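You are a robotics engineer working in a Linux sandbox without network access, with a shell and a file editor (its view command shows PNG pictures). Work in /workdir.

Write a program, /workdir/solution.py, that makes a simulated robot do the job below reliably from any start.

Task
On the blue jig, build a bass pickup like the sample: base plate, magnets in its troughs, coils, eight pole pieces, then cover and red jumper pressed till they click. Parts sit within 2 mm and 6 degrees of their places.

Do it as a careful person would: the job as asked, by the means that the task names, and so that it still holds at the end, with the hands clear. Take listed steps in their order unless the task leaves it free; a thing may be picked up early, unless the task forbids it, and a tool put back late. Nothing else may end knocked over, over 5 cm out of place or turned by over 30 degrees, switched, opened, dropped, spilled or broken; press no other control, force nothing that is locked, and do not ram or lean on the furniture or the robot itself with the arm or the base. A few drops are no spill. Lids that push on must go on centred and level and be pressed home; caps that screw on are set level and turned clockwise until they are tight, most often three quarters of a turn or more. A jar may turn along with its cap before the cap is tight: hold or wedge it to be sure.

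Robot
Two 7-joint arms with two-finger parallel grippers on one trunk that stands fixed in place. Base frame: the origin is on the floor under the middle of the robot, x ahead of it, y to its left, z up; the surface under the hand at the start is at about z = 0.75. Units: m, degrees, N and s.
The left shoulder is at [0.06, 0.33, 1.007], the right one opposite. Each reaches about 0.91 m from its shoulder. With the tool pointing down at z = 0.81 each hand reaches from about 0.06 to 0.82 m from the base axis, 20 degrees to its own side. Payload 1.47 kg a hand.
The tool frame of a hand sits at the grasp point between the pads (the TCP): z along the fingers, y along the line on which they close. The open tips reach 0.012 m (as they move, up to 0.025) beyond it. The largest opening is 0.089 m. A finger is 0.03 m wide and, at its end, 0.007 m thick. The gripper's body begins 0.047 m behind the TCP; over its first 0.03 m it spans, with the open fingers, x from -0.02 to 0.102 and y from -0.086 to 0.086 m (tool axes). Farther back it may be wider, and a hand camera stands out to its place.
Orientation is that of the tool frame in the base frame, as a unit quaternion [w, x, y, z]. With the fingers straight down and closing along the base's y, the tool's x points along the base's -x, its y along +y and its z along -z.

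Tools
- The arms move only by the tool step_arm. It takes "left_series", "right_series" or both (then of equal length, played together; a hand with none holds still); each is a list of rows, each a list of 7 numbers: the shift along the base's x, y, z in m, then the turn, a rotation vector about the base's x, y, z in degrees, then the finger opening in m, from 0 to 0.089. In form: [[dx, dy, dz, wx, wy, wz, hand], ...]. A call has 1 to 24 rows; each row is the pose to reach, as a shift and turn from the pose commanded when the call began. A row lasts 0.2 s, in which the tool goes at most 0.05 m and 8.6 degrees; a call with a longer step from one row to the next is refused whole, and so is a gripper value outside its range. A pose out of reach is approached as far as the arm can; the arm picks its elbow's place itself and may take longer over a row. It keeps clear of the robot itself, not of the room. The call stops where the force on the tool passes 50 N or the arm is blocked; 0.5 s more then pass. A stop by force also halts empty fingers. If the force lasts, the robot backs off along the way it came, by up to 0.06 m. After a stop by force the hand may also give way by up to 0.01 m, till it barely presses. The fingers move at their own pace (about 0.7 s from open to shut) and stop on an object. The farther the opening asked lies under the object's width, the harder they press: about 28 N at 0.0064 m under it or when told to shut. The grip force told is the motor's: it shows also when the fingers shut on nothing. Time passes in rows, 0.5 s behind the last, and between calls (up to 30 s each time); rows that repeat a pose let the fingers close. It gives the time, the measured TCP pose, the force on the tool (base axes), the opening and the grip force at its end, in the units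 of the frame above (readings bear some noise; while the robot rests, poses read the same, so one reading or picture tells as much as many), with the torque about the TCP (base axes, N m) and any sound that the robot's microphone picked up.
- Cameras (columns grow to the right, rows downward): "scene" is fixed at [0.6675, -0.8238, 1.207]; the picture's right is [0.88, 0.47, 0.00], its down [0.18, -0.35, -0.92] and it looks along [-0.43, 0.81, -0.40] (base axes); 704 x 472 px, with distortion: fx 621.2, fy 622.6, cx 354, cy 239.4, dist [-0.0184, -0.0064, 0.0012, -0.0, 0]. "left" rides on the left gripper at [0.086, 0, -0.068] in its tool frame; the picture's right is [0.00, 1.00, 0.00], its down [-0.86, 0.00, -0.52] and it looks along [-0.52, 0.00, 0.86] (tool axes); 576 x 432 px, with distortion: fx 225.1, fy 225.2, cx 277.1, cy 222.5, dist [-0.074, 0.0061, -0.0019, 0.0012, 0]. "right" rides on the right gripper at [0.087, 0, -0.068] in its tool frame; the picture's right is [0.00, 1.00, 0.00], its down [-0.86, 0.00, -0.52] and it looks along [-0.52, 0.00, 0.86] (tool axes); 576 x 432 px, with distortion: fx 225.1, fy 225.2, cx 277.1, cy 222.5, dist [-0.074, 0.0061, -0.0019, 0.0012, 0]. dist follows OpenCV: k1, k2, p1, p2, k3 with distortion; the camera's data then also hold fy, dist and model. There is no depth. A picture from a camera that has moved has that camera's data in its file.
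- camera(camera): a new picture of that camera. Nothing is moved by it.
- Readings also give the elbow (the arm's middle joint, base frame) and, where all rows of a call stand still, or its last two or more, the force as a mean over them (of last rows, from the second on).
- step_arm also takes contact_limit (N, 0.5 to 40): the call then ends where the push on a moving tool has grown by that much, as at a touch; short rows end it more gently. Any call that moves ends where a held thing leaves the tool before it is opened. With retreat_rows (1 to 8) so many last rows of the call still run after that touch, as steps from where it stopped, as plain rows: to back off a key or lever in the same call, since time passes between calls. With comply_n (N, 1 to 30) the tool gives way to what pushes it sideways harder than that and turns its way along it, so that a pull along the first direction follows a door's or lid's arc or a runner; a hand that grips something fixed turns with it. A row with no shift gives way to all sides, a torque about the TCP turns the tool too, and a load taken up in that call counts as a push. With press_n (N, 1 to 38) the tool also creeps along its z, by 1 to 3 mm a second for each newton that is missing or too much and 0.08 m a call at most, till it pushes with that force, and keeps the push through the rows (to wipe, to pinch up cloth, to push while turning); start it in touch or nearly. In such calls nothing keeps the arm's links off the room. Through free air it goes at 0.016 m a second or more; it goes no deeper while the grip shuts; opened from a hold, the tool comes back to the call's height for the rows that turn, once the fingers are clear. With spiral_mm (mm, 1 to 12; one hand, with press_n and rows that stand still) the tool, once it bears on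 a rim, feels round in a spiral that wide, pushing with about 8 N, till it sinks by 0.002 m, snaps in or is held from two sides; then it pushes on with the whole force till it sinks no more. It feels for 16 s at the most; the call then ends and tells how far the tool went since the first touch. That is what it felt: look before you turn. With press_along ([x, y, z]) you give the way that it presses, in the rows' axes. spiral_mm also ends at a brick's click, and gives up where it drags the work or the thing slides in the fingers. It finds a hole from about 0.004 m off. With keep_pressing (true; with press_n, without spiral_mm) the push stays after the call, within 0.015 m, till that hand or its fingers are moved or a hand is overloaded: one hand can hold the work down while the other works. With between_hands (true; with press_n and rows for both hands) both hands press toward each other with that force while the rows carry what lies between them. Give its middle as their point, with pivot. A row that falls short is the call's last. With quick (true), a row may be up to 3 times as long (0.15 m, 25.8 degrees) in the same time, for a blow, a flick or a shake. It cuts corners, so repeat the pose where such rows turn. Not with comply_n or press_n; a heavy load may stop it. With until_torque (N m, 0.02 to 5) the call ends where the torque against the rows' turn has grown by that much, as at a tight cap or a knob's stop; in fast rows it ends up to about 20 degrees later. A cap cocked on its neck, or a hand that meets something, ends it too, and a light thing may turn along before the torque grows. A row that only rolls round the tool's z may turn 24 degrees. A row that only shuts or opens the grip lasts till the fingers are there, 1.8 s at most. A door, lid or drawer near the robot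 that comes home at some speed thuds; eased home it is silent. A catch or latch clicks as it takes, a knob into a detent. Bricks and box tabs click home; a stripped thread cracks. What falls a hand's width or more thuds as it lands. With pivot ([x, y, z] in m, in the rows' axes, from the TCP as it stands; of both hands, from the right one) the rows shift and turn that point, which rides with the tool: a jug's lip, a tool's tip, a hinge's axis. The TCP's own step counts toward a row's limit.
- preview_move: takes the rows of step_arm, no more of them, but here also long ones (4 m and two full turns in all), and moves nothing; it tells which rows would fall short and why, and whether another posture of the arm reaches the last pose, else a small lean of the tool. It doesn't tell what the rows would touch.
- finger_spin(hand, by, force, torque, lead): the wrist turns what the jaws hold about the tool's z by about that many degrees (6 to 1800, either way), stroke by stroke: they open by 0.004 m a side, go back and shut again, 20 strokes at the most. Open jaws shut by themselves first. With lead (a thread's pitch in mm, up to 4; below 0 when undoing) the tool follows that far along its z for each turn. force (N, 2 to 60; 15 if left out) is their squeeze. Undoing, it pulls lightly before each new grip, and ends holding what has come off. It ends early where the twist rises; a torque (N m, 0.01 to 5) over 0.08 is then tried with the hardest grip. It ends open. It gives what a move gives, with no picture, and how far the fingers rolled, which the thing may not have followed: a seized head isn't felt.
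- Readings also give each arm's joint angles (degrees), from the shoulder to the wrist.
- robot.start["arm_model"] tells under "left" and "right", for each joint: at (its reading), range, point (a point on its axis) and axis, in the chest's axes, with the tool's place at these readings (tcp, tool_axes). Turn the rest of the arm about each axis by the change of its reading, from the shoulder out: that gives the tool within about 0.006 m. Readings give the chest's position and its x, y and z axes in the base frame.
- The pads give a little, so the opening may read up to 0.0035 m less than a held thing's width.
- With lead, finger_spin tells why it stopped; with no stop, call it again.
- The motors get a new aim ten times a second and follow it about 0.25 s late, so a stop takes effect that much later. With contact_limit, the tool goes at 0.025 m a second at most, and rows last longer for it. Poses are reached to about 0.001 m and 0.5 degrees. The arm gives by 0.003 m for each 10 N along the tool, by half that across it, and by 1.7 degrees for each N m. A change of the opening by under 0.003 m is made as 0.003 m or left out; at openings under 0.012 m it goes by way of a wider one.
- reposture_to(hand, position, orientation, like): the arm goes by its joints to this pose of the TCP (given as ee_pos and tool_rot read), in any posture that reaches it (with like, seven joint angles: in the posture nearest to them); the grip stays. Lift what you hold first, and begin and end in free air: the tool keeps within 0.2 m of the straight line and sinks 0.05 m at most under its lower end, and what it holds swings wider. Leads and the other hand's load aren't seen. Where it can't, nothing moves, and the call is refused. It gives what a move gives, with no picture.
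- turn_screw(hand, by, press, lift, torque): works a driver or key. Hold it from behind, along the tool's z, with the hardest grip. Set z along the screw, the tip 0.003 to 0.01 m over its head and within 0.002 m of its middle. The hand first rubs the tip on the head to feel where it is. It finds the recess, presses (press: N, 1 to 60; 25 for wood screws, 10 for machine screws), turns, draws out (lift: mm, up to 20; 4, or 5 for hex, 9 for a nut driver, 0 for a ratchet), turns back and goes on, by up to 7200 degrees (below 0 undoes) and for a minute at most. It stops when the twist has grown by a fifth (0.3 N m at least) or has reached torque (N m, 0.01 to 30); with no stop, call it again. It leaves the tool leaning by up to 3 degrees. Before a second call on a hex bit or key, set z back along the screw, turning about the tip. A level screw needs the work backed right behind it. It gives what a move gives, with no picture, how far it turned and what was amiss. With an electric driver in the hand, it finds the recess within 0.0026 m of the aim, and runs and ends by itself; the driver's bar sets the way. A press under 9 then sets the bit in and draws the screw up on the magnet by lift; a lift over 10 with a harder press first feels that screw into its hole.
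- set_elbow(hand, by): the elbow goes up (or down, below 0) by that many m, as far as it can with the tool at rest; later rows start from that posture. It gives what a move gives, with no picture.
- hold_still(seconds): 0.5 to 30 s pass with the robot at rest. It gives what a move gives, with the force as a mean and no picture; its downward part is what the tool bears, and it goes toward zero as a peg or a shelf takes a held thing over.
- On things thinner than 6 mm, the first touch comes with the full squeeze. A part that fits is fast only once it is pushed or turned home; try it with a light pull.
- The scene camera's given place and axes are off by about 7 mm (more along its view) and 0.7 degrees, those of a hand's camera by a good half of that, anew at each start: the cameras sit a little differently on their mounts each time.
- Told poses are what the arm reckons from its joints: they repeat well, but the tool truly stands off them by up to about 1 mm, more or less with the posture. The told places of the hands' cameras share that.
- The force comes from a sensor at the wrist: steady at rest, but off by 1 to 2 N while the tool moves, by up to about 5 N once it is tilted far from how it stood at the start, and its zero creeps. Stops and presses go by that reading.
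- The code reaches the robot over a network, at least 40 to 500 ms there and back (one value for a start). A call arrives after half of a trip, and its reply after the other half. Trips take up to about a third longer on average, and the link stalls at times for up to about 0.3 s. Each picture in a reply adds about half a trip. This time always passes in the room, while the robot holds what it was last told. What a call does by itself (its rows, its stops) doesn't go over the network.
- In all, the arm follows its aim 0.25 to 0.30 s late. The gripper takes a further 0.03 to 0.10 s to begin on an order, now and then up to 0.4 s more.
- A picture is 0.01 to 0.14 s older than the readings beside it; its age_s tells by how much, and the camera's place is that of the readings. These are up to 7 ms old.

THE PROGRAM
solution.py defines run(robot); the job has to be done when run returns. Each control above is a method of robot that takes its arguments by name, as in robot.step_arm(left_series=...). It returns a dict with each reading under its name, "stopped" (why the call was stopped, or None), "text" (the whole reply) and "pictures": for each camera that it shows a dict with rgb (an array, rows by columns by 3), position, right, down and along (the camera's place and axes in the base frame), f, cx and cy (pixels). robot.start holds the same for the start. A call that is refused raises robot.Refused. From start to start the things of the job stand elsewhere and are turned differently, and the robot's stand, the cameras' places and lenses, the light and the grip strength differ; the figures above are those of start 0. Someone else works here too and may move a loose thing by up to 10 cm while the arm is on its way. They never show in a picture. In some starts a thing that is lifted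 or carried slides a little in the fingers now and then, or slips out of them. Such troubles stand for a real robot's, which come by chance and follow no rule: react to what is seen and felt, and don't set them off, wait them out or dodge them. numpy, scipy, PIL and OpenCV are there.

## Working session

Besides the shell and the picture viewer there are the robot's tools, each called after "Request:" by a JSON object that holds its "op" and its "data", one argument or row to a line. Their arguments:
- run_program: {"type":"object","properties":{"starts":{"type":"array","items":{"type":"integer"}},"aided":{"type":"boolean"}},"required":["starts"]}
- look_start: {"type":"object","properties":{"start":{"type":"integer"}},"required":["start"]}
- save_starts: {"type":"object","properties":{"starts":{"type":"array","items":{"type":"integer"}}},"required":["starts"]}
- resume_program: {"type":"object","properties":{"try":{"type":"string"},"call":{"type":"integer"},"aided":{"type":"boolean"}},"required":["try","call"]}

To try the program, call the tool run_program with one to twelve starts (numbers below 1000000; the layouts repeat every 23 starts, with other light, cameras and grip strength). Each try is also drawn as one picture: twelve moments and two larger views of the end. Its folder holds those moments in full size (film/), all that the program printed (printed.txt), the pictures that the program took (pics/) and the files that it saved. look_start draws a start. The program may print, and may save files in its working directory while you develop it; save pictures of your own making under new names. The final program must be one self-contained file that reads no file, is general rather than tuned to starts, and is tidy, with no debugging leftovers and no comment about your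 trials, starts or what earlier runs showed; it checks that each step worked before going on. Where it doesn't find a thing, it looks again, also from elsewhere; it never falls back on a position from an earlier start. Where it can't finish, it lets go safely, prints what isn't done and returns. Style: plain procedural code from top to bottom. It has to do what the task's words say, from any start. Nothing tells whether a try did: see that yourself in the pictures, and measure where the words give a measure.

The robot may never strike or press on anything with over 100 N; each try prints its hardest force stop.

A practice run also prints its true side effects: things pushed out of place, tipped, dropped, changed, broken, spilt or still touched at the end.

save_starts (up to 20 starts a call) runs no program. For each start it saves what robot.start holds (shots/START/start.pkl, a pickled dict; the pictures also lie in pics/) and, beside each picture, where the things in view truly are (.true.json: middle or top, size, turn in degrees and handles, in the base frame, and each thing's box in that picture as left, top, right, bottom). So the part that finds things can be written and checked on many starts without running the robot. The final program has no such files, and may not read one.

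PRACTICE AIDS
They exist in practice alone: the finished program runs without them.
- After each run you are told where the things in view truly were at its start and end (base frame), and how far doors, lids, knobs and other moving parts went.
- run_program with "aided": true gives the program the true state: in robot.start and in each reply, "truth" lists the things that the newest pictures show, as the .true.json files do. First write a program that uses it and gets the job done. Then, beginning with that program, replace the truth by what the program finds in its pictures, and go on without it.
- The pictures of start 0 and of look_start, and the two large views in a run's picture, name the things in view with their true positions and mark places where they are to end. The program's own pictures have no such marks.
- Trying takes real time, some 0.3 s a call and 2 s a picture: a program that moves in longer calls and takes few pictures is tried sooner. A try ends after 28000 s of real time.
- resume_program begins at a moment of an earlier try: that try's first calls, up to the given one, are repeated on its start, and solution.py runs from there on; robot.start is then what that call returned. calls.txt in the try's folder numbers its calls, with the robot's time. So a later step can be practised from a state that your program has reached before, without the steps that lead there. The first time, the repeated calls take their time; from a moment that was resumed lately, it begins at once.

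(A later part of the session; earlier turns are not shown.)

```bash
cd /workdir && wc -l src/*.py dev.py && cat tr.sh build.sh
```

```text
  259 src/a_base.py
  216 src/b_cam.py
  143 src/c_parts.py
  114 src/d_bench.py
  201 src/e_locate.py
  245 src/f_plan.py
  333 src/g_act.py
   93 src/h_main.py
  138 dev.py
 1742 total
#!/bin/sh
# tr.sh RUN [from to] : the main lines of a trace
awk -v a="${2:-0}" -v b="${3:-99999}" '$1>=a && $1<=b' /workdir/runs/$1/trace.txt | grep -E "${4:-PLAN|PLAY|PLACED|seat|pick |SURVEY|inspect|posture}" | grep -v "fit pick" | cut -c1-${5:-150}
#!/bin/sh
# build.sh [dev [RUN SNAP]]
cd /workdir; cat src/*.py > solution.py; [ "$1" = dev ] && cat dev.py >> solution.py
if [ -n "$2" ]; then sed -i "s/^RESUME = None/RESUME = ('$2', $3)/" solution.py; grep "SNAP $3 " runs/$2/trace.txt; fi
python3 -m py_compile solution.py
```

```bash
cd /workdir && cat src/a_base.py src/b_cam.py
```

```text
"""Builds a bass pickup on the blue jig. Lengths are in metres, angles in degrees."""
import itertools
import math

import cv2
import numpy as np
from scipy.spatial.transform import Rotation

MM = 0.001
UP = np.array([0.0, 0.0, 1.0])
HANDS = ("left", "right")
TABLE = 0.75
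OPEN = 0.089
NARROW = 0.0125
FREE_HEIGHT = TABLE + 0.056
LOAD_HEIGHT = TABLE + 0.045
FULL_STRETCH = 0.644
CAMERA_PLACE = np.array([0.086, 0.0, -0.068])
CAMERA_AXIS = np.array([-0.515, 0.0, 0.857])

state = {}


# ---------------------------------------------------------------- frames

def frame(x=0.0, y=0.0, z=0.0, yaw=0.0, pitch=0.0, roll=0.0):
    (cy, sy), (cp, sp), (cr, sr) = ((math.cos(angle), math.sin(angle)) for angle in map(math.radians, (yaw, pitch, roll)))
    return np.array([[cy * cp, cy * sp * sr - sy * cr, cy * sp * cr + sy * sr, x],
                     [sy * cp, sy * sp * sr + cy * cr, sy * sp * cr - cy * sr, y],
                     [-sp, cp * sr, cp * cr, z], [0, 0, 0, 1]])


def hand_frame(point, yaw, tilt=0.0):
    """Fingers down with the camera toward `yaw`; a positive tilt raises the camera's side."""
    return frame(*point, yaw=yaw, pitch=-tilt, roll=180.0)


def nudge(step):
    """The small motion of a shift and a rotation vector in radians."""
    pose = np.eye(4)
    pose[:3, :3] = cv2.Rodrigues(np.array(step[3:6], float))[0]
    pose[:3, 3] = step[:3]
    return pose


def shifted(pose, shift):
    pose = pose.copy()
    pose[:3, 3] += shift
    return pose


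def apply(pose, points):
    return np.asarray(points) @ pose[:3, :3].T + pose[:3, 3]


def inverse(pose):
    return np.linalg.inv(pose)


def norm(vectors):
    return np.linalg.norm(vectors, axis=-1)


def unit(vectors):
    return vectors / np.maximum(norm(vectors), 1e-9)[..., None]


def wrap(angle):
    return (angle + 180.0) % 360.0 - 180.0


def heading(vector):
    return float(np.degrees(np.arctan2(vector[1], vector[0])))


def turn_between(start, end):
    return Rotation.from_matrix(end[:3, :3] @ start[:3, :3].T).as_rotvec(degrees=True)


def apart(one, other):
    """The distance of two poses over the table."""
    return float(norm(one[:2, 3] - other[:2, 3]))


# ---------------------------------------------------------------- the arms

def tip_length(gap):
    """How far the fingertips stand beyond the TCP; they swing on 55 mm links."""
    return float(np.sqrt(0.055 ** 2 - (gap / 2 - 0.0089) ** 2)) - 0.0294


def lowest(pose, gap):
    """The height of the fingertips' lowest corner."""
    corners = [[x, side * (gap / 2 + 0.007), tip_length(gap)] for x in (-0.015, 0.015) for side in (-1, 1)]
    return float(apply(pose, corners)[:, 2].min())


def raised(pose, height=FREE_HEIGHT):
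    """The pose, lifted as far as it takes for the fingertips to pass over everything on the bench."""
    return shifted(pose, UP * max(height - lowest(pose, 0.02), 0))


def posture(hand, pose):
    """The distance from shoulder to wrist at a pose, and the degrees of roll that the last joint has left."""
    centre = (pose[:3, 3] - 0.247 * pose[:3, 2] - state["shoulder"][hand]) @ pose[:3, :3]
    span = math.hypot(math.hypot(centre[0], centre[1]) - 0.076, centre[2])
    return span, 162 - abs(math.degrees(math.atan2(centre[1], centre[0]))) - 36 * abs(pose[2, 0])


def reachable(hand, pose, spare=0.0):
    span, roll = posture(hand, pose)
    return 0.19 < span < FULL_STRETCH - spare and roll > 0


def bearing(hand, point):
    return heading(point[:2] - state["shoulder"][hand][:2])


def drawn_in(hand, pose):
    """The pose, moved toward the shoulder as far as the arm's length demands."""
    for _ in range(3):
        excess = max(posture(hand, pose)[0] - FULL_STRETCH, 0.0)
        pose = shifted(pose, -excess * np.append(unit(pose[:2, 3] - state["shoulder"][hand][:2]), 0))
    return pose


def measured(hand):
    w, x, y, z = state["reading"][hand + "_tool_rot"]
    pose = frame(*state["reading"][hand + "_ee_pos"])
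    pose[:3, :3] = Rotation.from_quat([x, y, z, w]).as_matrix()
    return pose


def finger_gap(hand):
    return state["reading"][hand + "_finger_gap"]


def play(hand, poses, **options):
    """Sends one row per pose. Returns why the arm stopped, or None."""
    for first in range(0, len(poses), 24):
        chunk, start = poses[first:first + 24], state["aim"][hand]
        rows = [[*(pose[:3, 3] - start[:3, 3]).tolist(), *turn_between(start, pose).tolist(),
                 float(state["gap"][hand])] for pose in chunk]
        reply = state["reading"] = state["robot"].step_arm(**{hand + "_series": rows}, **options)
        state["heard"] += " " + str(reply.get("heard", ""))
        here = measured(hand)
        shift, turn = norm(here[:3, 3] - chunk[-1][:3, 3]), norm(turn_between(here, chunk[-1]))
        state["aim"][hand] = here if reply["stopped"] or shift > 0.0018 or turn > 1.5 else chunk[-1]
        if reply["stopped"] or ((shift > 0.008 or turn > 5) and "press_n" not in options):
            return reply["stopped"] or "fell short"
    return None


def rows_between(hand, start, end, step=0.04):
    """Poses on a straight line, turning the way round that the last joint allows."""
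    yaws = [heading(pose[:3, 1]) + 90 for pose in (start, end)]
    bearings = [bearing(hand, pose[:3, 3]) for pose in (start, end)]
    spin = wrap(yaws[1] - bearings[1]) - wrap(yaws[0] - bearings[0]) + wrap(bearings[1] - bearings[0])
    leans = [frame(yaw=-yaw) @ pose for yaw, pose in zip(yaws, (start, end))]
    lean, shift = turn_between(*leans), end[:3, 3] - start[:3, 3]
    count = max(1, int(np.ceil(max(norm(shift) / step, np.hypot(spin, norm(lean)) / 7.2))))
    poses = []
    for part in np.arange(1, count + 1) / count:
        pose = frame(yaw=yaws[0] + spin * part) @ nudge([0, 0, 0, *np.radians(lean * part)]) @ leans[0]
        pose[:3, 3] = start[:3, 3] + shift * part
        poses.append(pose)
    return poses


def move(hand, end, step=0.04, rest=1, **options):
    return play(hand, rows_between(hand, state["aim"][hand], end, step) + [end] * rest, **options)


def rise(hand, by):
    return move(hand, drawn_in(hand, shifted(state["aim"][hand], UP * by)), step=0.01 if by < 0.04 else 0.03)


def set_fingers(hand, gap):
    state["gap"][hand] = gap
    return play(hand, [state["aim"][hand]] * 3)


def cross(hand, end, gap=None, height=FREE_HEIGHT, step=0.036):
    """Up, across and down to a pose."""
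    start = state["aim"][hand]
    over_start, over_end = (drawn_in(hand, raised(pose, height)) for pose in (start, end))
    ascent = rows_between(hand, start, over_start, 0.025) if over_start[2, 3] > start[2, 3] + MM else []
    across = [drawn_in(hand, raised(pose, height)) for pose in rows_between(hand, over_start, over_end, step)]
    descent = rows_between(hand, over_end, end, 0.025) if over_end[2, 3] > end[2, 3] + MM else []
    if gap is not None and abs(gap - state["gap"][hand]) > MM:
        if ascent:
            play(hand, ascent)
        ascent, state["gap"][hand] = [], gap
        across += [across[-1]] * max(0, 4 - len(across))
    return play(hand, ascent + across + descent + [(across + descent)[-1]] * 2)


def carry(hand, end, below):
    """Takes a load, which hangs `below` the fingertips, to a pose: slowly and no higher than need be."""
    return cross(hand, drawn_in(hand, end), height=LOAD_HEIGHT + below, step=0.012)


def twisted(hand):
    """Whether the arm has drifted into a posture that leaves its joints little room."""
    angles = state["reading"][hand + "_joint angles"]
    return max(abs(angles[0] + bearing(hand, measured(hand)[:3, 3])), abs(angles[2])) > 75 or abs(angles[4]) > 95


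def unfold(hand, pose):
    """Takes the arm by its joints to a pose, with the elbow up."""
    x, y, z, w = Rotation.from_matrix(pose[:3, :3]).as_quat()
    state["reading"] = state["robot"].reposture_to(
        hand=hand, position=pose[:3, 3].tolist(), orientation=[w, x, y, z], like=[0, -10, 0, 110, 0, 70, 0])
    state["aim"][hand] = measured(hand)


def untwist(hand):
    """Brings an empty hand high up before its shoulder and gives the arm its plain posture there."""
    ready = hand_frame(state["shoulder"][hand] + [0.45, 0, -0.02], 0)
    rise(hand, ready[2, 3] - state["aim"][hand][2, 3])
    cross(hand, ready)
    unfold(hand, ready)


def travel(hand, end, gap):
    """Takes an empty hand to a pose, with the other hand out of the way. Returns why the arm stopped, or None."""
    other = HANDS[hand == "left"]
    if state["busy"] == other:
        park(other)
    state["busy"] = hand
    if twisted(hand):
        untwist(hand)
    stopped = cross(hand, end, gap)
    if stopped and twisted(hand):
        untwist(hand)
        stopped = cross(hand, end, gap)
    return stopped


def park(hand):
    state["busy"] = hand
    point = state["shoulder"][hand] + [0.27, 0.2 if hand == "left" else -0.2, -0.02]
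    travel(hand, hand_frame(point, bearing(hand, point)), None)
    state["busy"] = None


def pointing_at(hand, point, distance, spare=0.01):
    """The most upright pose in reach whose fingers point at a spot from a distance."""
    for tilt in range(0, 56, 5):
        pose = hand_frame(point, bearing(hand, point), tilt) @ frame(z=-distance)
        if reachable(hand, pose, spare):
            return pose
    return drawn_in(hand, hand_frame(point, bearing(hand, point), 45) @ frame(z=-distance))


def nearer_hand(point):
    return min(HANDS, key=lambda hand: norm(point[:2] - state["shoulder"][hand][:2]))


# ---------------------------------------------------------------- pictures

def take_view(hand):
    picture = state["robot"].camera(camera=hand)["pictures"][hand]
    return make_view(hand, picture, measured(hand), finger_gap(hand))


def make_view(hand, picture, tool, gap):
    told = frame(*picture["position"])
    told[:3, :3] = Rotation.from_matrix(np.array([picture[k] for k in ("right", "down", "along")]).T).as_matrix()
    return {"hand": hand, "rgb": picture["rgb"], "told": told, "tool": tool, "gap": gap,
            "focus": np.array([picture["f"], picture["fy"]]), "centre": np.array([picture["cx"], picture["cy"]]),
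            "dist": picture["dist"], "blockers": hand_boxes(tool, gap)}


def camera_pose(view):
    return view["told"] @ state["mount"][view["hand"]]


def colours(view):
    return view["rgb"].astype(np.float32) * state["gain"][view["hand"]]


def share_of(view, *shades):
    """How well each pixel fits a shade: bounds on log red/green, log green/blue and brightness."""
    red, green, blue = cv2.split(cv2.log(colours(view) + 8))
    traits, best = (red - green, green - blue, (red + green + blue) / 3), 0
    for reddish, greenish, bright in shades:
        bounds = (reddish, greenish, np.log(np.add(bright, 8)).tolist())
        margins = [np.minimum(trait - low, high - trait) for trait, (low, high) in zip(traits, bounds)]
        best = np.maximum(best, np.clip(np.minimum.reduce(margins) / 0.08 + 0.5, 0, 1))
    return best


def project(view, points, camera=None):
    local = apply(inverse(camera_pose(view) if camera is None else camera), points)
    depth = np.maximum(local[..., 2], MM)
    x, y = np.clip(local[..., 0] / depth, -3, 3), np.clip(local[..., 1] / depth, -3, 3)
    k1, k2, p1, p2 = view["dist"][:4]
    square = x * x + y * y
    radial = 1 + square * (k1 + k2 * square)
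    bent = np.stack([x * radial + 2 * p1 * x * y + p2 * (square + 2 * x * x),
                     y * radial + 2 * p2 * x * y + p1 * (square + 2 * y * y)], -1)
    return bent * view["focus"] + view["centre"]


def sample(image, pixels):
    pixels = pixels.astype(np.float32)
    return cv2.remap(image, pixels[..., 0], pixels[..., 1], cv2.INTER_LINEAR, borderMode=cv2.BORDER_REPLICATE)


def hand_boxes(tool, gap):
    """Boxes (pose, half sizes) round the fingers and their links."""
    tip, boxes = tip_length(gap), []
    for side in (-1, 1):
        boxes.append((tool @ frame(0, side * (gap / 2 + 0.005), tip - 0.029), np.array([0.017, 0.006, 0.031])))
        boxes.append((tool @ frame(0, side * (gap / 2 + 0.01), tip - 0.046), np.array([0.02, 0.011, 0.026])))
        boxes.append((tool @ frame(0, side * (gap / 4 + 0.043), tip - 0.075), np.array([0.022, 0.043 - gap / 4, 0.027])))
    return boxes


def visible(view, points, blockers=()):
    """Which points lie in the picture with no box between them and the camera."""
    pixels, eye = project(view, points), camera_pose(view)[:3, 3]
    seen = (pixels.min(-1) > 3) & (pixels[..., 0] < view["rgb"].shape[1] - 4) & (pixels[..., 1] < 395)
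    for pose, half in [*view["blockers"], *blockers]:
        origin = apply(inverse(pose), eye)
        way = (points - eye) @ pose[:3, :3] + 1e-12
        one, other = (-half - origin) / way, (half - origin) / way
        enter, leave = np.minimum(one, other).max(-1), np.maximum(one, other).min(-1)
        seen &= ~((enter < leave) & (enter < 1) & (leave > 0))
    return seen


def silhouette(view, pose, half):
    """The mask of the pixels that a box covers."""
    corners = apply(pose, np.reshape(np.meshgrid(*np.outer(half, [-1, 1])), (3, -1)).T)
    mask = np.zeros(view["rgb"].shape[:2], np.uint8)
    return cv2.fillConvexPoly(mask, cv2.convexHull(project(view, corners).round().astype(np.int32)), 1) > 0


def plan_grid(centre, half_length, half_width, cell):
    """Points in the plane of a pose; columns run along its x, rows along its y."""
    x, y = np.meshgrid(*(np.arange(-round(half / cell), round(half / cell) + 1) * cell for half in (half_length, half_width)))
    return apply(centre, np.stack([x, y, 0 * x], -1))


def from_above(view, image, grid):
    """An image's values on a grid of points, and how sharply the view shows each of them (0 if not at all)."""
    coarse, size = grid[::3, ::3], grid.shape[1::-1]
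    rays = camera_pose(view)[:3, 3] - coarse
    sharpness = visible(view, coarse) * rays[..., 2] / norm(rays) ** 3
    sharpness = cv2.resize(cv2.erode(sharpness, np.ones((2, 2))), None, fx=3, fy=3, interpolation=cv2.INTER_NEAREST)
    return sample(image, project(view, grid)), sharpness[:size[1], :size[0]]


def mean_at(views, points, picture):
    """The mean of `picture(view)` at those of the points that the views show."""
    values = np.concatenate([sample(picture(view), project(view, points)[None])[0][visible(view, points)] for view in views])
    return float(values.mean()) if len(values) else 0.0


# ---------------------------------------------------------------- fitting a part's edges to pictures
# An outline has one row per edge point: its place, the edge's direction, the way out of the part, the normals of
# the two faces that meet there, and the mix of red, green, blue and colourfulness that falls on the way out.
# A point counts in a picture where just one of its two faces is turned to the camera.

def edge(start, end, outward, one, other, mix):
    count = max(1, int(norm(end - start) / 2))
    points = start + (end - start) * ((np.arange(count) + 0.5) / count)[:, None]
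    return np.hstack([points * MM, np.tile(np.r_[unit(end - start), outward, one, other, mix], (count, 1))])


def box(half_length, half_width):
    return np.array([[1, -1, 0], [1, 1, 0], [-1, 1, 0], [-1, -1, 0]]) * [half_length, half_width, 0]


def circle(radius, x=0.0, y=0.0):
    angles = np.arange(16) * np.pi / 8
    return np.stack([np.cos(angles), np.sin(angles), 0 * angles], -1) * radius * 1.02 + [x, y, 0]


def sides(corners):
    ends = np.roll(corners, -1, 0)
    normals = unit(np.cross(ends - corners, UP))
    return zip(corners, ends, normals, np.roll(normals, -1, 0))


def rim(corners, top, mix):
    """The edges of a top face; sizes in mm."""
    return np.vstack([edge(start + top * UP, end + top * UP, out, UP, 0 * UP, mix) for start, end, out, _ in sides(corners)])


def prism(corners, top, mix, steepest=0.0):
    """The edges of an upright body that can stand out against its background; sizes in mm.

    A foot edge is left out where its side is seen at a slope of less than `steepest`.
    """
    rows = []
    for start, end, out, following in sides(corners):
        rows += [edge(start + top * UP, end + top * UP, out + UP, UP, out, mix),
                 edge(start, end, out - UP, -UP, out - steepest * UP, mix),
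                 edge(end, end + top * UP, out + following, out, following, mix)]
    return np.vstack(rows)


def carried(pose, outline):
    """An outline as it lies in another frame."""
    directions = (outline[:, 3:15].reshape(-1, 3) @ pose[:3, :3].T).reshape(-1, 12)
    return np.hstack([apply(pose, outline[:, :3]), directions, outline[:, 15:]])


def find_edges(view, image, outline, pose, window, blockers):
    """For each visible outline point, the strongest fall of colour across it within `window` pixels."""
    placed = carried(pose, outline)
    one, other = (np.sum(placed[:, k:k + 3] * (camera_pose(view)[:3, 3] - placed[:, :3]), -1) > 0 for k in (9, 12))
    keep = (one != other) & visible(view, placed[:, :3], blockers)
    if not keep.any():
        return None
    placed = placed[keep]
    pixels = project(view, placed[:, :3])
    along, out = (project(view, placed[:, :3] + 1e-4 * placed[:, k:k + 3]) - pixels for k in (3, 6))
    along = unit(along)
    across = along[:, ::-1] * [1, -1]
    across *= np.sign(np.sum(across * out, -1) + 1e-12)[:, None]
    offsets = np.arange(-window - 1.5, window + 1.6, 0.5)
    lines = pixels[:, None] + offsets[None, :, None] * across[:, None]
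    profile = sum(sample(image, lines + k * along[:, None]) for k in (-1, 0, 1)) / 3
    profile = np.einsum("nkc,nc->nk", profile, placed[:, 15:])
    fall = profile[:, :-4] - profile[:, 4:]
    offsets = offsets[2:-2]
    best = 1 + np.argmax((fall * (1 - 0.4 * (offsets / (window + 0.5)) ** 2))[:, 1:-1], 1)
    before, peak, after = (fall[np.arange(len(best)), best + k] for k in (-1, 0, 1))
    shift = offsets[best] + np.clip(0.25 * (after - before) / np.maximum(2 * peak - before - after, 1e-3), -0.5, 0.5)
    return outline[keep, :3], pixels + shift[:, None] * across, across, np.clip((peak - 5) / 15, 0, 1)


def fit(outline, views, pose, leeway, windows=(6, 3, 2, 2), blockers=(), mount=False):
    """Moves a pose, and with `mount` the camera on its hand too, until the outline lies on the edges.

    `leeway` is the expected error of the six freedoms (mm and degrees, in the part's axes).
    Returns the pose and the share of the visible points that lie on an edge.
    """
    hand = views[0]["hand"]
    images = [np.dstack([rgb, np.abs(rgb[..., 0] - rgb[..., 2])]) for rgb in map(colours, views)]
    leeway = np.r_[leeway, [4, 4, 4, 0.6, 0.6, 0.6] if mount else []]
    spread = leeway * np.resize(np.repeat([MM, np.pi / 180], 3), len(leeway))
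    start, start_mount, step = pose, state["mount"][hand], np.zeros(len(spread))

    def misses(step, edges):
        offset = start_mount @ nudge(step[6:] * spread[6:]) if mount else None
        return np.concatenate([
            np.sum((project(view, apply(start @ nudge(step * spread), points),
                            view["told"] @ offset if mount else None) - found) * across, -1)
            for view, points, found, across, _ in edges])

    for window in windows:
        edges = [(view, *found) for view, image in zip(views, images)
                 if (found := find_edges(view, image, outline, pose, window, blockers))]
        if not edges:
            return start, 0.0
        strength = np.concatenate([found[4] for found in edges])
        miss = misses(step, edges)
        slopes = np.stack([(misses(step + 0.01 * axis, edges) - miss) / 0.01 for axis in np.eye(len(step))], -1)
        change = np.zeros(len(step))
        for scale in (window, window / 2, window / 4, window / 4):
            weight = strength / (1 + ((miss + slopes @ change) / scale) ** 2) ** 2
            normal = slopes.T * weight @ slopes + np.eye(len(step))
            change = -np.linalg.solve(normal, slopes.T * weight @ miss + step)
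        step, miss = step + change, miss + slopes @ change
        pose = start @ nudge(step * spread)
        if mount:
            state["mount"][hand] = start_mount @ nudge(step[6:] * spread[6:])
    return pose, float(np.mean((np.abs(miss) < 1.0) & (strength > 0.4)))
```

```bash
cd /workdir && cat src/c_parts.py src/d_bench.py
```

```text
# ---------------------------------------------------------------- the parts
# A part's frame sits in the middle of its underside, with x along its length. Sizes here are in mm.

ANY = (-9, 9)
WOOD = (0.3, 0.66), (0.06, 0.42), (15, 150)
TAN = (0.1, 0.3), (0.16, 0.45), (70, 220)
BLUE = (-9, -0.12), (-9, -0.15), (25, 250)
BRASS = (-0.1, 0.4), (0.42, 1.2), (45, 400)
COPPER = (0.5, 1.0), (0.55, 1.2), (48, 220)
SHINY_COPPER = (0.2, 0.6), (0.26, 0.7), (150, 290)
GLARE = (-0.2, 0.25), (-0.2, 0.8), (235, 900)
STEEL = (-0.1, 0.13), (-0.2, 0.04), (68, 160)
CREAM = (-0.08, 0.17), (-0.05, 0.19), (135, 900)
SILVER = (-0.2, 0.17), (-0.22, 0.11), (118, 900)
BLACK = (-0.2, 0.17), (-0.25, 0.07), (-4, 125)
RED = (0.7, 9), (-0.3, 0.3), (45, 220)
PINK = (0.52, 9), (-0.15, 0.15), (112, 260)

BLUER = np.array([-0.7, 0.0, 0.7, 0.0])
YELLOWER = np.array([-0.35, 1.0, -0.55, 0.0])
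GREYER = np.array([0.0, 0.0, 0.0, -1.0])
BLACKER = np.array([-0.1, -0.1, -0.1, -0.9])
WHITER = np.array([0.0, 0.2, 0.4, 0.0])
REDDER = np.array([0.5, -0.85, 0.0, 0.0])

BORES = [(x, 0) for x in (-28.5, -9.5, 9.5, 28.5)]
POLE_PLACES = [(x, y) for y in (11.5, -11.5) for x, _ in BORES]
COIL_PINS = [(x * MM, y * MM) for x in (-41.5, 41.5) for y in (-11.5, 11.5)]
TERMINAL = np.array([57.0, 13.0, 3.0]) * MM


def define(name, size, shades, outline, **more):
    """A kind of part. One with a wrong side down has a `righting`: the grip that takes it (tilt, floor, inset; see
    `grip_on`), and the tilt and roll of the hand that lets it go, so that it tips onto the next side."""
    return {"name": name, "size": np.array(size) * MM, "shades": shades, "outline": outline,
            "holes": [], "round": False, "righting": None, "bases": (0,), "ground": [WOOD, TAN, BLUE, BRASS], **more}


def lying(part, outline, **more):
    """A round part on its side, its top toward +x; `upright` is its standing frame as seen from the lying one."""
    width, _, height = part["size"]
    upright = frame(-height / 2, 0, width / 2, pitch=90)
    outline = carried(upright, part["outline"]) if outline is None else outline
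    return define(part["name"], np.array([height, width, width]) / MM, part["shades"], outline,
                  upright=upright, ground=part["ground"] + [BLACK], **more)


def coil_outline(bores):
    return np.vstack([rim(box(45, 10.5), 13, WHITER), *(rim(circle(5.1, *bore), 13, -WHITER) for bore in bores)])


FLANGE, FRAME = rim(box(65.2, 25.2), 2.6, YELLOWER), rim(box(48.5, 25.2), 4.6, YELLOWER)
JIG = define("jig", (160, 80, 16), [BLUE], carried(frame(z=4 * MM), prism(box(80, 40), 12, BLUER, 0.42)), ground=[WOOD, TAN])
SAMPLE = define("sample", (96, 48, 31), [BLACK], None, holes=POLE_PLACES, ground=[WOOD, TAN, BRASS, CREAM])
STAND = define("sample's stand", (140, 94, 34), [], None)
PLATE = define("base plate", (130, 50, 4.6), [BRASS, GLARE], bases=(4,), ground=[WOOD, TAN, BLUE],
               outline=np.vstack([FLANGE[abs(FLANGE[:, 0]) > 0.051], FRAME[abs(FRAME[:, 1]) > 0.025]]))
MAGNET = define("magnet", (76, 10, 5), [STEEL], prism(box(38, 5), 5, GREYER), bases=(12, 0))
COIL = define("coil", (90, 21, 13), [CREAM], coil_outline(BORES), holes=BORES)
POLE = define("pole piece", (9.5, 9.5, 18), [SILVER], rim(circle(4.3), 17.7, WHITER), round=True)
COVER = define("cover", (96, 48, 18), [BLACK], prism(box(48, 24), 18, BLACKER))
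EMPTY_COVER = {**COVER, "outline": np.vstack([COVER["outline"], *(rim(circle(5.1, *place), 18, -WHITER) for place in POLE_PLACES)])}
JUMPER = define("red jumper", (12, 12, 15), [RED, PINK], prism(circle(6), 15, REDDER), round=True)
PIN = define("pin", (6, 6, 12), [], None, round=True)
LYING_POLE = lying(POLE, rim(box(8.5, 3), 8, WHITER), righting=((55, MM, 4.5 * MM), -26, 0))
LYING_JUMPER = lying(JUMPER, None, righting=((55, MM, 3 * MM), -20, 0))
UPTURNED_JUMPER = {**JUMPER, "righting": ((-10, 3 * MM, 6 * MM), 50, 0)}
SIDE_MAGNET = define("magnet", (76, 5, 10), [STEEL], prism(box(38, 2.5), 10, GREYER), bases=(12, 0), righting=((0, 3.5 * MM), 0, 40))
SHADED_MAGNET = {**SIDE_MAGNET, "shades": [STEEL, BLACK], "ground": [BRASS, GLARE]}
WINDING = rim(box(44, 5), 20.5, -WHITER)
SIDE_COIL = define("coil", (90, 13, 21), [COPPER, SHINY_COPPER, GLARE], ground=[WOOD, TAN, BLUE, BRASS, CREAM],
                   outline=np.vstack([rim(box(45, 6.5), 21, WHITER), WINDING[abs(WINDING[:, 0]) < 0.043]]),
                   righting=((0, 10 * MM), 0, 40))
LEANING_COIL = define("coil", (90, 21, 16), [CREAM, COPPER, SHINY_COPPER], None, ground=[WOOD, TAN, BLUE, BRASS, BLACK, STEEL])


# ---------------------------------------------------------------- finding parts

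def is_small(part):
    return bool(part["size"][0] < 0.05)


def beyond(part, points):
    """How far points, given in a part's frame, lie outside its footprint (below 0 inside)."""
    if part["round"]:
        return norm(points[..., :2]) - part["size"][0] / 2
    return (np.abs(points[..., :2]) - part["size"][:2] / 2).max(-1)


def body(part, pose, margin=0.0):
    """The box (pose, half sizes) that a part fills."""
    return pose @ frame(z=part["size"][2] / 2), part["size"] / 2 + margin


def level(pose, height=TABLE):
    return frame(*pose[:2, 3], height, heading(pose[:3, 0]))


def slant(pose):
    return float(np.degrees(np.arccos(np.clip(pose[2, 2], -1, 1))))


def stencils(part, yaw, cell):
    """Weights that average over a part's top face, less its holes, and over a band around it."""
    reach = norm(part["size"][:2]) / 2 + 0.007
    points = plan_grid(frame(yaw=-yaw), reach, reach, cell)
    outside = beyond(part, points)
    hole = np.min([norm(points[..., :2] - np.multiply(place, MM)) for place in part["holes"]] + [outside + 1], 0)
    face, band = (outside < -0.0012) & (hole > 0.0062), (outside > 0.001) & (outside < 0.006)
    return ((face / face.sum() - 0.8 * (hole < 0.004) / max((hole < 0.004).sum(), 1)).astype(np.float32),
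            (band / band.sum()).astype(np.float32))


def search(part, views, centre, half_length, half_width, bases=None, least=0.4):
    """Places in an area where the views show a part's shade and shape on bare ground, as (score, pose), best first."""
    cell, found = max(0.001, min(0.003, part["size"][0] / 40)), []
    images = [cv2.merge([share_of(view, *part["shades"]), share_of(view, *part["ground"])]) for view in views]
    for view, image in zip(views, images) if part is LEANING_COIL else ():
        for fitted, place, _ in state["fixtures"]:
            if fitted is COIL:
                image[silhouette(view, *body(COIL, place, MM))] = 0, 1
    yaws = [0] if part["round"] else np.arange(0, 180, 15 if is_small(part) else 6)
    for base in np.multiply(bases or part["bases"], MM):
        top = TABLE + base + part["size"][2] * (0.75 if "upright" in part else 1)
        grid, total, weight = plan_grid(level(centre, top), half_length, half_width, cell), 0, 1e-9
        for view, image in zip(views, images):
            values, sharpness = from_above(view, image, grid)
            total, weight = total + values * sharpness[..., None] ** 2, weight + sharpness[..., None] ** 2
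        shade, ground = cv2.split((total / weight).astype(np.float32))
        clutter = (shade + (1 - ground) * (weight[..., 0] > 1e-6)).astype(np.float32) / 2
        scores = np.array([cv2.filter2D(shade, -1, face, borderType=cv2.BORDER_CONSTANT) - cv2.filter2D(clutter, -1, band)
                           for face, band in (stencils(part, yaw, cell) for yaw in yaws)])
        best = scores.max(0)
        for row, column in np.argwhere((best > least) & (best == cv2.dilate(best, np.ones((7, 7))))):
            yaw = heading(centre[:3, 0]) + yaws[scores[:, row, column].argmax()]
            found.append((float(best[row, column]), frame(*grid[row, column, :2], TABLE + base, yaw)))
    kept = []
    for score, pose in sorted(found, key=lambda entry: -entry[0]):
        if all(beyond(part, apply(inverse(other), pose[:3, 3])) > 0.4 * part["size"][1] for _, other in kept):
            kept.append((score, pose))
    return kept


# ---------------------------------------------------------------- the jig and the bench around it

JIG_TOP = 16 * MM
WOOD_COLOUR = np.array([130.0, 80.0, 62.0])
BENCH = (0.62, 0.32)
WORK_AREA = (0.49, 0.205)
CELL = 0.002
CLUTTER = 0.02


def find_jig():
    """Looks down from high up. The jig's x axis is made to point to the robot's right."""
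    for forward, outward in ((0.42, -0.06), (0.62, -0.06), (0.42, 0.2), (0.3, -0.06)):
        found = []
        for hand in HANDS:
            point = state["shoulder"][hand] + [forward, outward if hand == "left" else -outward, 0.04]
            unfold(hand, hand_frame(point, 0, 28))
            view = take_view(hand)
            for score, pose in search(JIG, [view], frame(*camera_pose(view)[:3, 3]), 0.55, 0.55, least=0.3)[:2]:
                pose, share = fit(JIG["outline"], [view], pose, (8, 8, 2, 0.3, 0.3, 5))
                found += [(share * score / norm(pose[:3, 3] - point), pose)] * (share > 0.5)
        if found:
            jig = level(max(found, key=lambda entry: entry[0])[1])
            return jig if jig[1, 0] < 0 else jig @ frame(yaw=180)
    return None


def calibrate(hand, jig):
    """Finds how the camera sits on its hand, from a touch of the jig and views all round it. Returns whether they agree."""
    state["mount"][hand] = np.eye(4)
    top = apply(jig, [0, 0, JIG_TOP])
    over = pointing_at(hand, top, 0.07, spare=0.02)
    views = []
    for roll, along in ((-135, 0), (-45, 0), (-45, 0.06), (45, -0.06), (45, 0), (135, 0)):
        travel(hand, drawn_in(hand, shifted(over @ frame(yaw=roll), jig[:3, 0] * along)), OPEN)
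        views.append(take_view(hand))
    around = apply(jig, [[[x, y, 0] for x in np.linspace(-0.16, 0.16, 40)] for y in (-0.09, -0.06, 0.06, 0.09)])
    wood = np.vstack([sample(view["rgb"], project(view, around))[visible(view, around)] for view in views]).astype(float)
    state["gain"][hand] = (WOOD_COLOUR / np.median(wood[wood[:, 0] > 1.25 * wood[:, 1]], 0)).astype(np.float32)
    height = TABLE
    touch = pointing_at(hand, top, 0.02, spare=0.015)
    if reachable(hand, touch):
        drop = touch[2, 3] - lowest(touch, 0.02)
        touch[2, 3] = top[2] + drop
        travel(hand, shifted(touch, UP * 0.006), 0.02)
        if move(hand, shifted(touch, -UP * 0.006), step=0.001, rest=0, contact_limit=3):
            height = measured(hand)[2, 3] - drop - JIG_TOP
    state["jig"][hand], share = fit(JIG["outline"], views, level(jig, height), (8, 8, 0.02, 0.01, 0.01, 3), (16, 10, 6, 3, 2, 2), mount=True)
    return share > 0.7


def cells(points):
    """Rows and columns of points in the map of heights."""
    local = apply(inverse(state["bench"]), points)[..., :2]
    index = np.round((np.clip(local, np.negative(BENCH), BENCH) + BENCH) / CELL).astype(int)
    return index[..., 1], index[..., 0]


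def carve(views, centre, half, without=None):
    """Renews the map of heights round a spot: space is empty where a view looks through it at something lower."""
    spot = np.round(apply(inverse(state["bench"]), centre)[:2] / CELL) * CELL
    grid = plan_grid(state["bench"] @ frame(*spot), half, half, CELL)
    ceilings = []
    for view in views:
        ceiling = np.full(view["rgb"].shape[:2], CLUTTER, np.float32)
        for shade, height in ((BLUE, JIG_TOP), (TAN, 0.012), (WOOD, 0.0)):
            ceiling[share_of(view, shade) > 0.3] = height
        if without is not None:
            ceiling[silhouette(view, *without)] = 0.0
        ceilings.append(ceiling)
    heights, known = np.zeros(grid.shape[:2]), np.ones(grid.shape[:2], bool)
    for height in np.arange(0.002, CLUTTER, 0.0025):
        looks = [from_above(view, ceiling, grid + UP * height) for view, ceiling in zip(views, ceilings)]
        heights[np.all([(ceiling > height) | (sharpness == 0) for ceiling, sharpness in looks], 0)] = height + 0.001
        known &= np.max([sharpness for _, sharpness in looks], 0) > 8
    for _, pole in search(POLE, views, state["bench"] @ frame(*spot), half + 0.01, half + 0.01, least=0.55):
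        if without is None or np.any(np.abs(apply(inverse(without[0]), pole[:3, 3]))[:2] > without[1][:2]):
            heights[norm(grid[..., :2] - pole[:2, 3]) < 0.006] = CLUTTER
    state["heights"][cells(grid[known])] = heights[known]


def heights_at(points):
    """How high things stand on the table under some points."""
    heights = state["heights"][cells(points)]
    for part, pose, height in state["fixtures"]:
        heights = np.where(beyond(part, apply(inverse(pose), points)) < 0.002, np.maximum(heights, height), heights)
    return heights


def look_down_at(spots, distance):
    """One view of each spot, by the nearer hand."""
    views = []
    for hand in sorted(HANDS, key=lambda hand: hand != state["busy"]):
        for spot in spots:
            if nearer_hand(spot) == hand:
                travel(hand, pointing_at(hand, spot, distance), OPEN)
                views.append(take_view(hand))
    return views


def survey(wide=False):
    """Looks over the bench, for leads on the parts and for the map of heights."""
    alongs, acrosses = (np.arange(0.42, -0.6, -0.14), (-0.13, 0.02, 0.17)) if wide else (np.arange(0.35, -0.5, -0.14), (-0.08, 0.1))
    spots = [apply(state["bench"], [along, across, 0]) for k, along in enumerate(alongs) for across in acrosses[::1 - 2 * (k % 2)]]
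    state["survey"], state["tried"] = look_down_at(spots, 0.14), []
    map_bench(spots)


def map_bench(spots):
    for spot in spots:
        near = sorted(state["survey"], key=lambda view: norm(camera_pose(view)[:3, 3] - spot))
        carve(near[:5], spot, 0.11)
```

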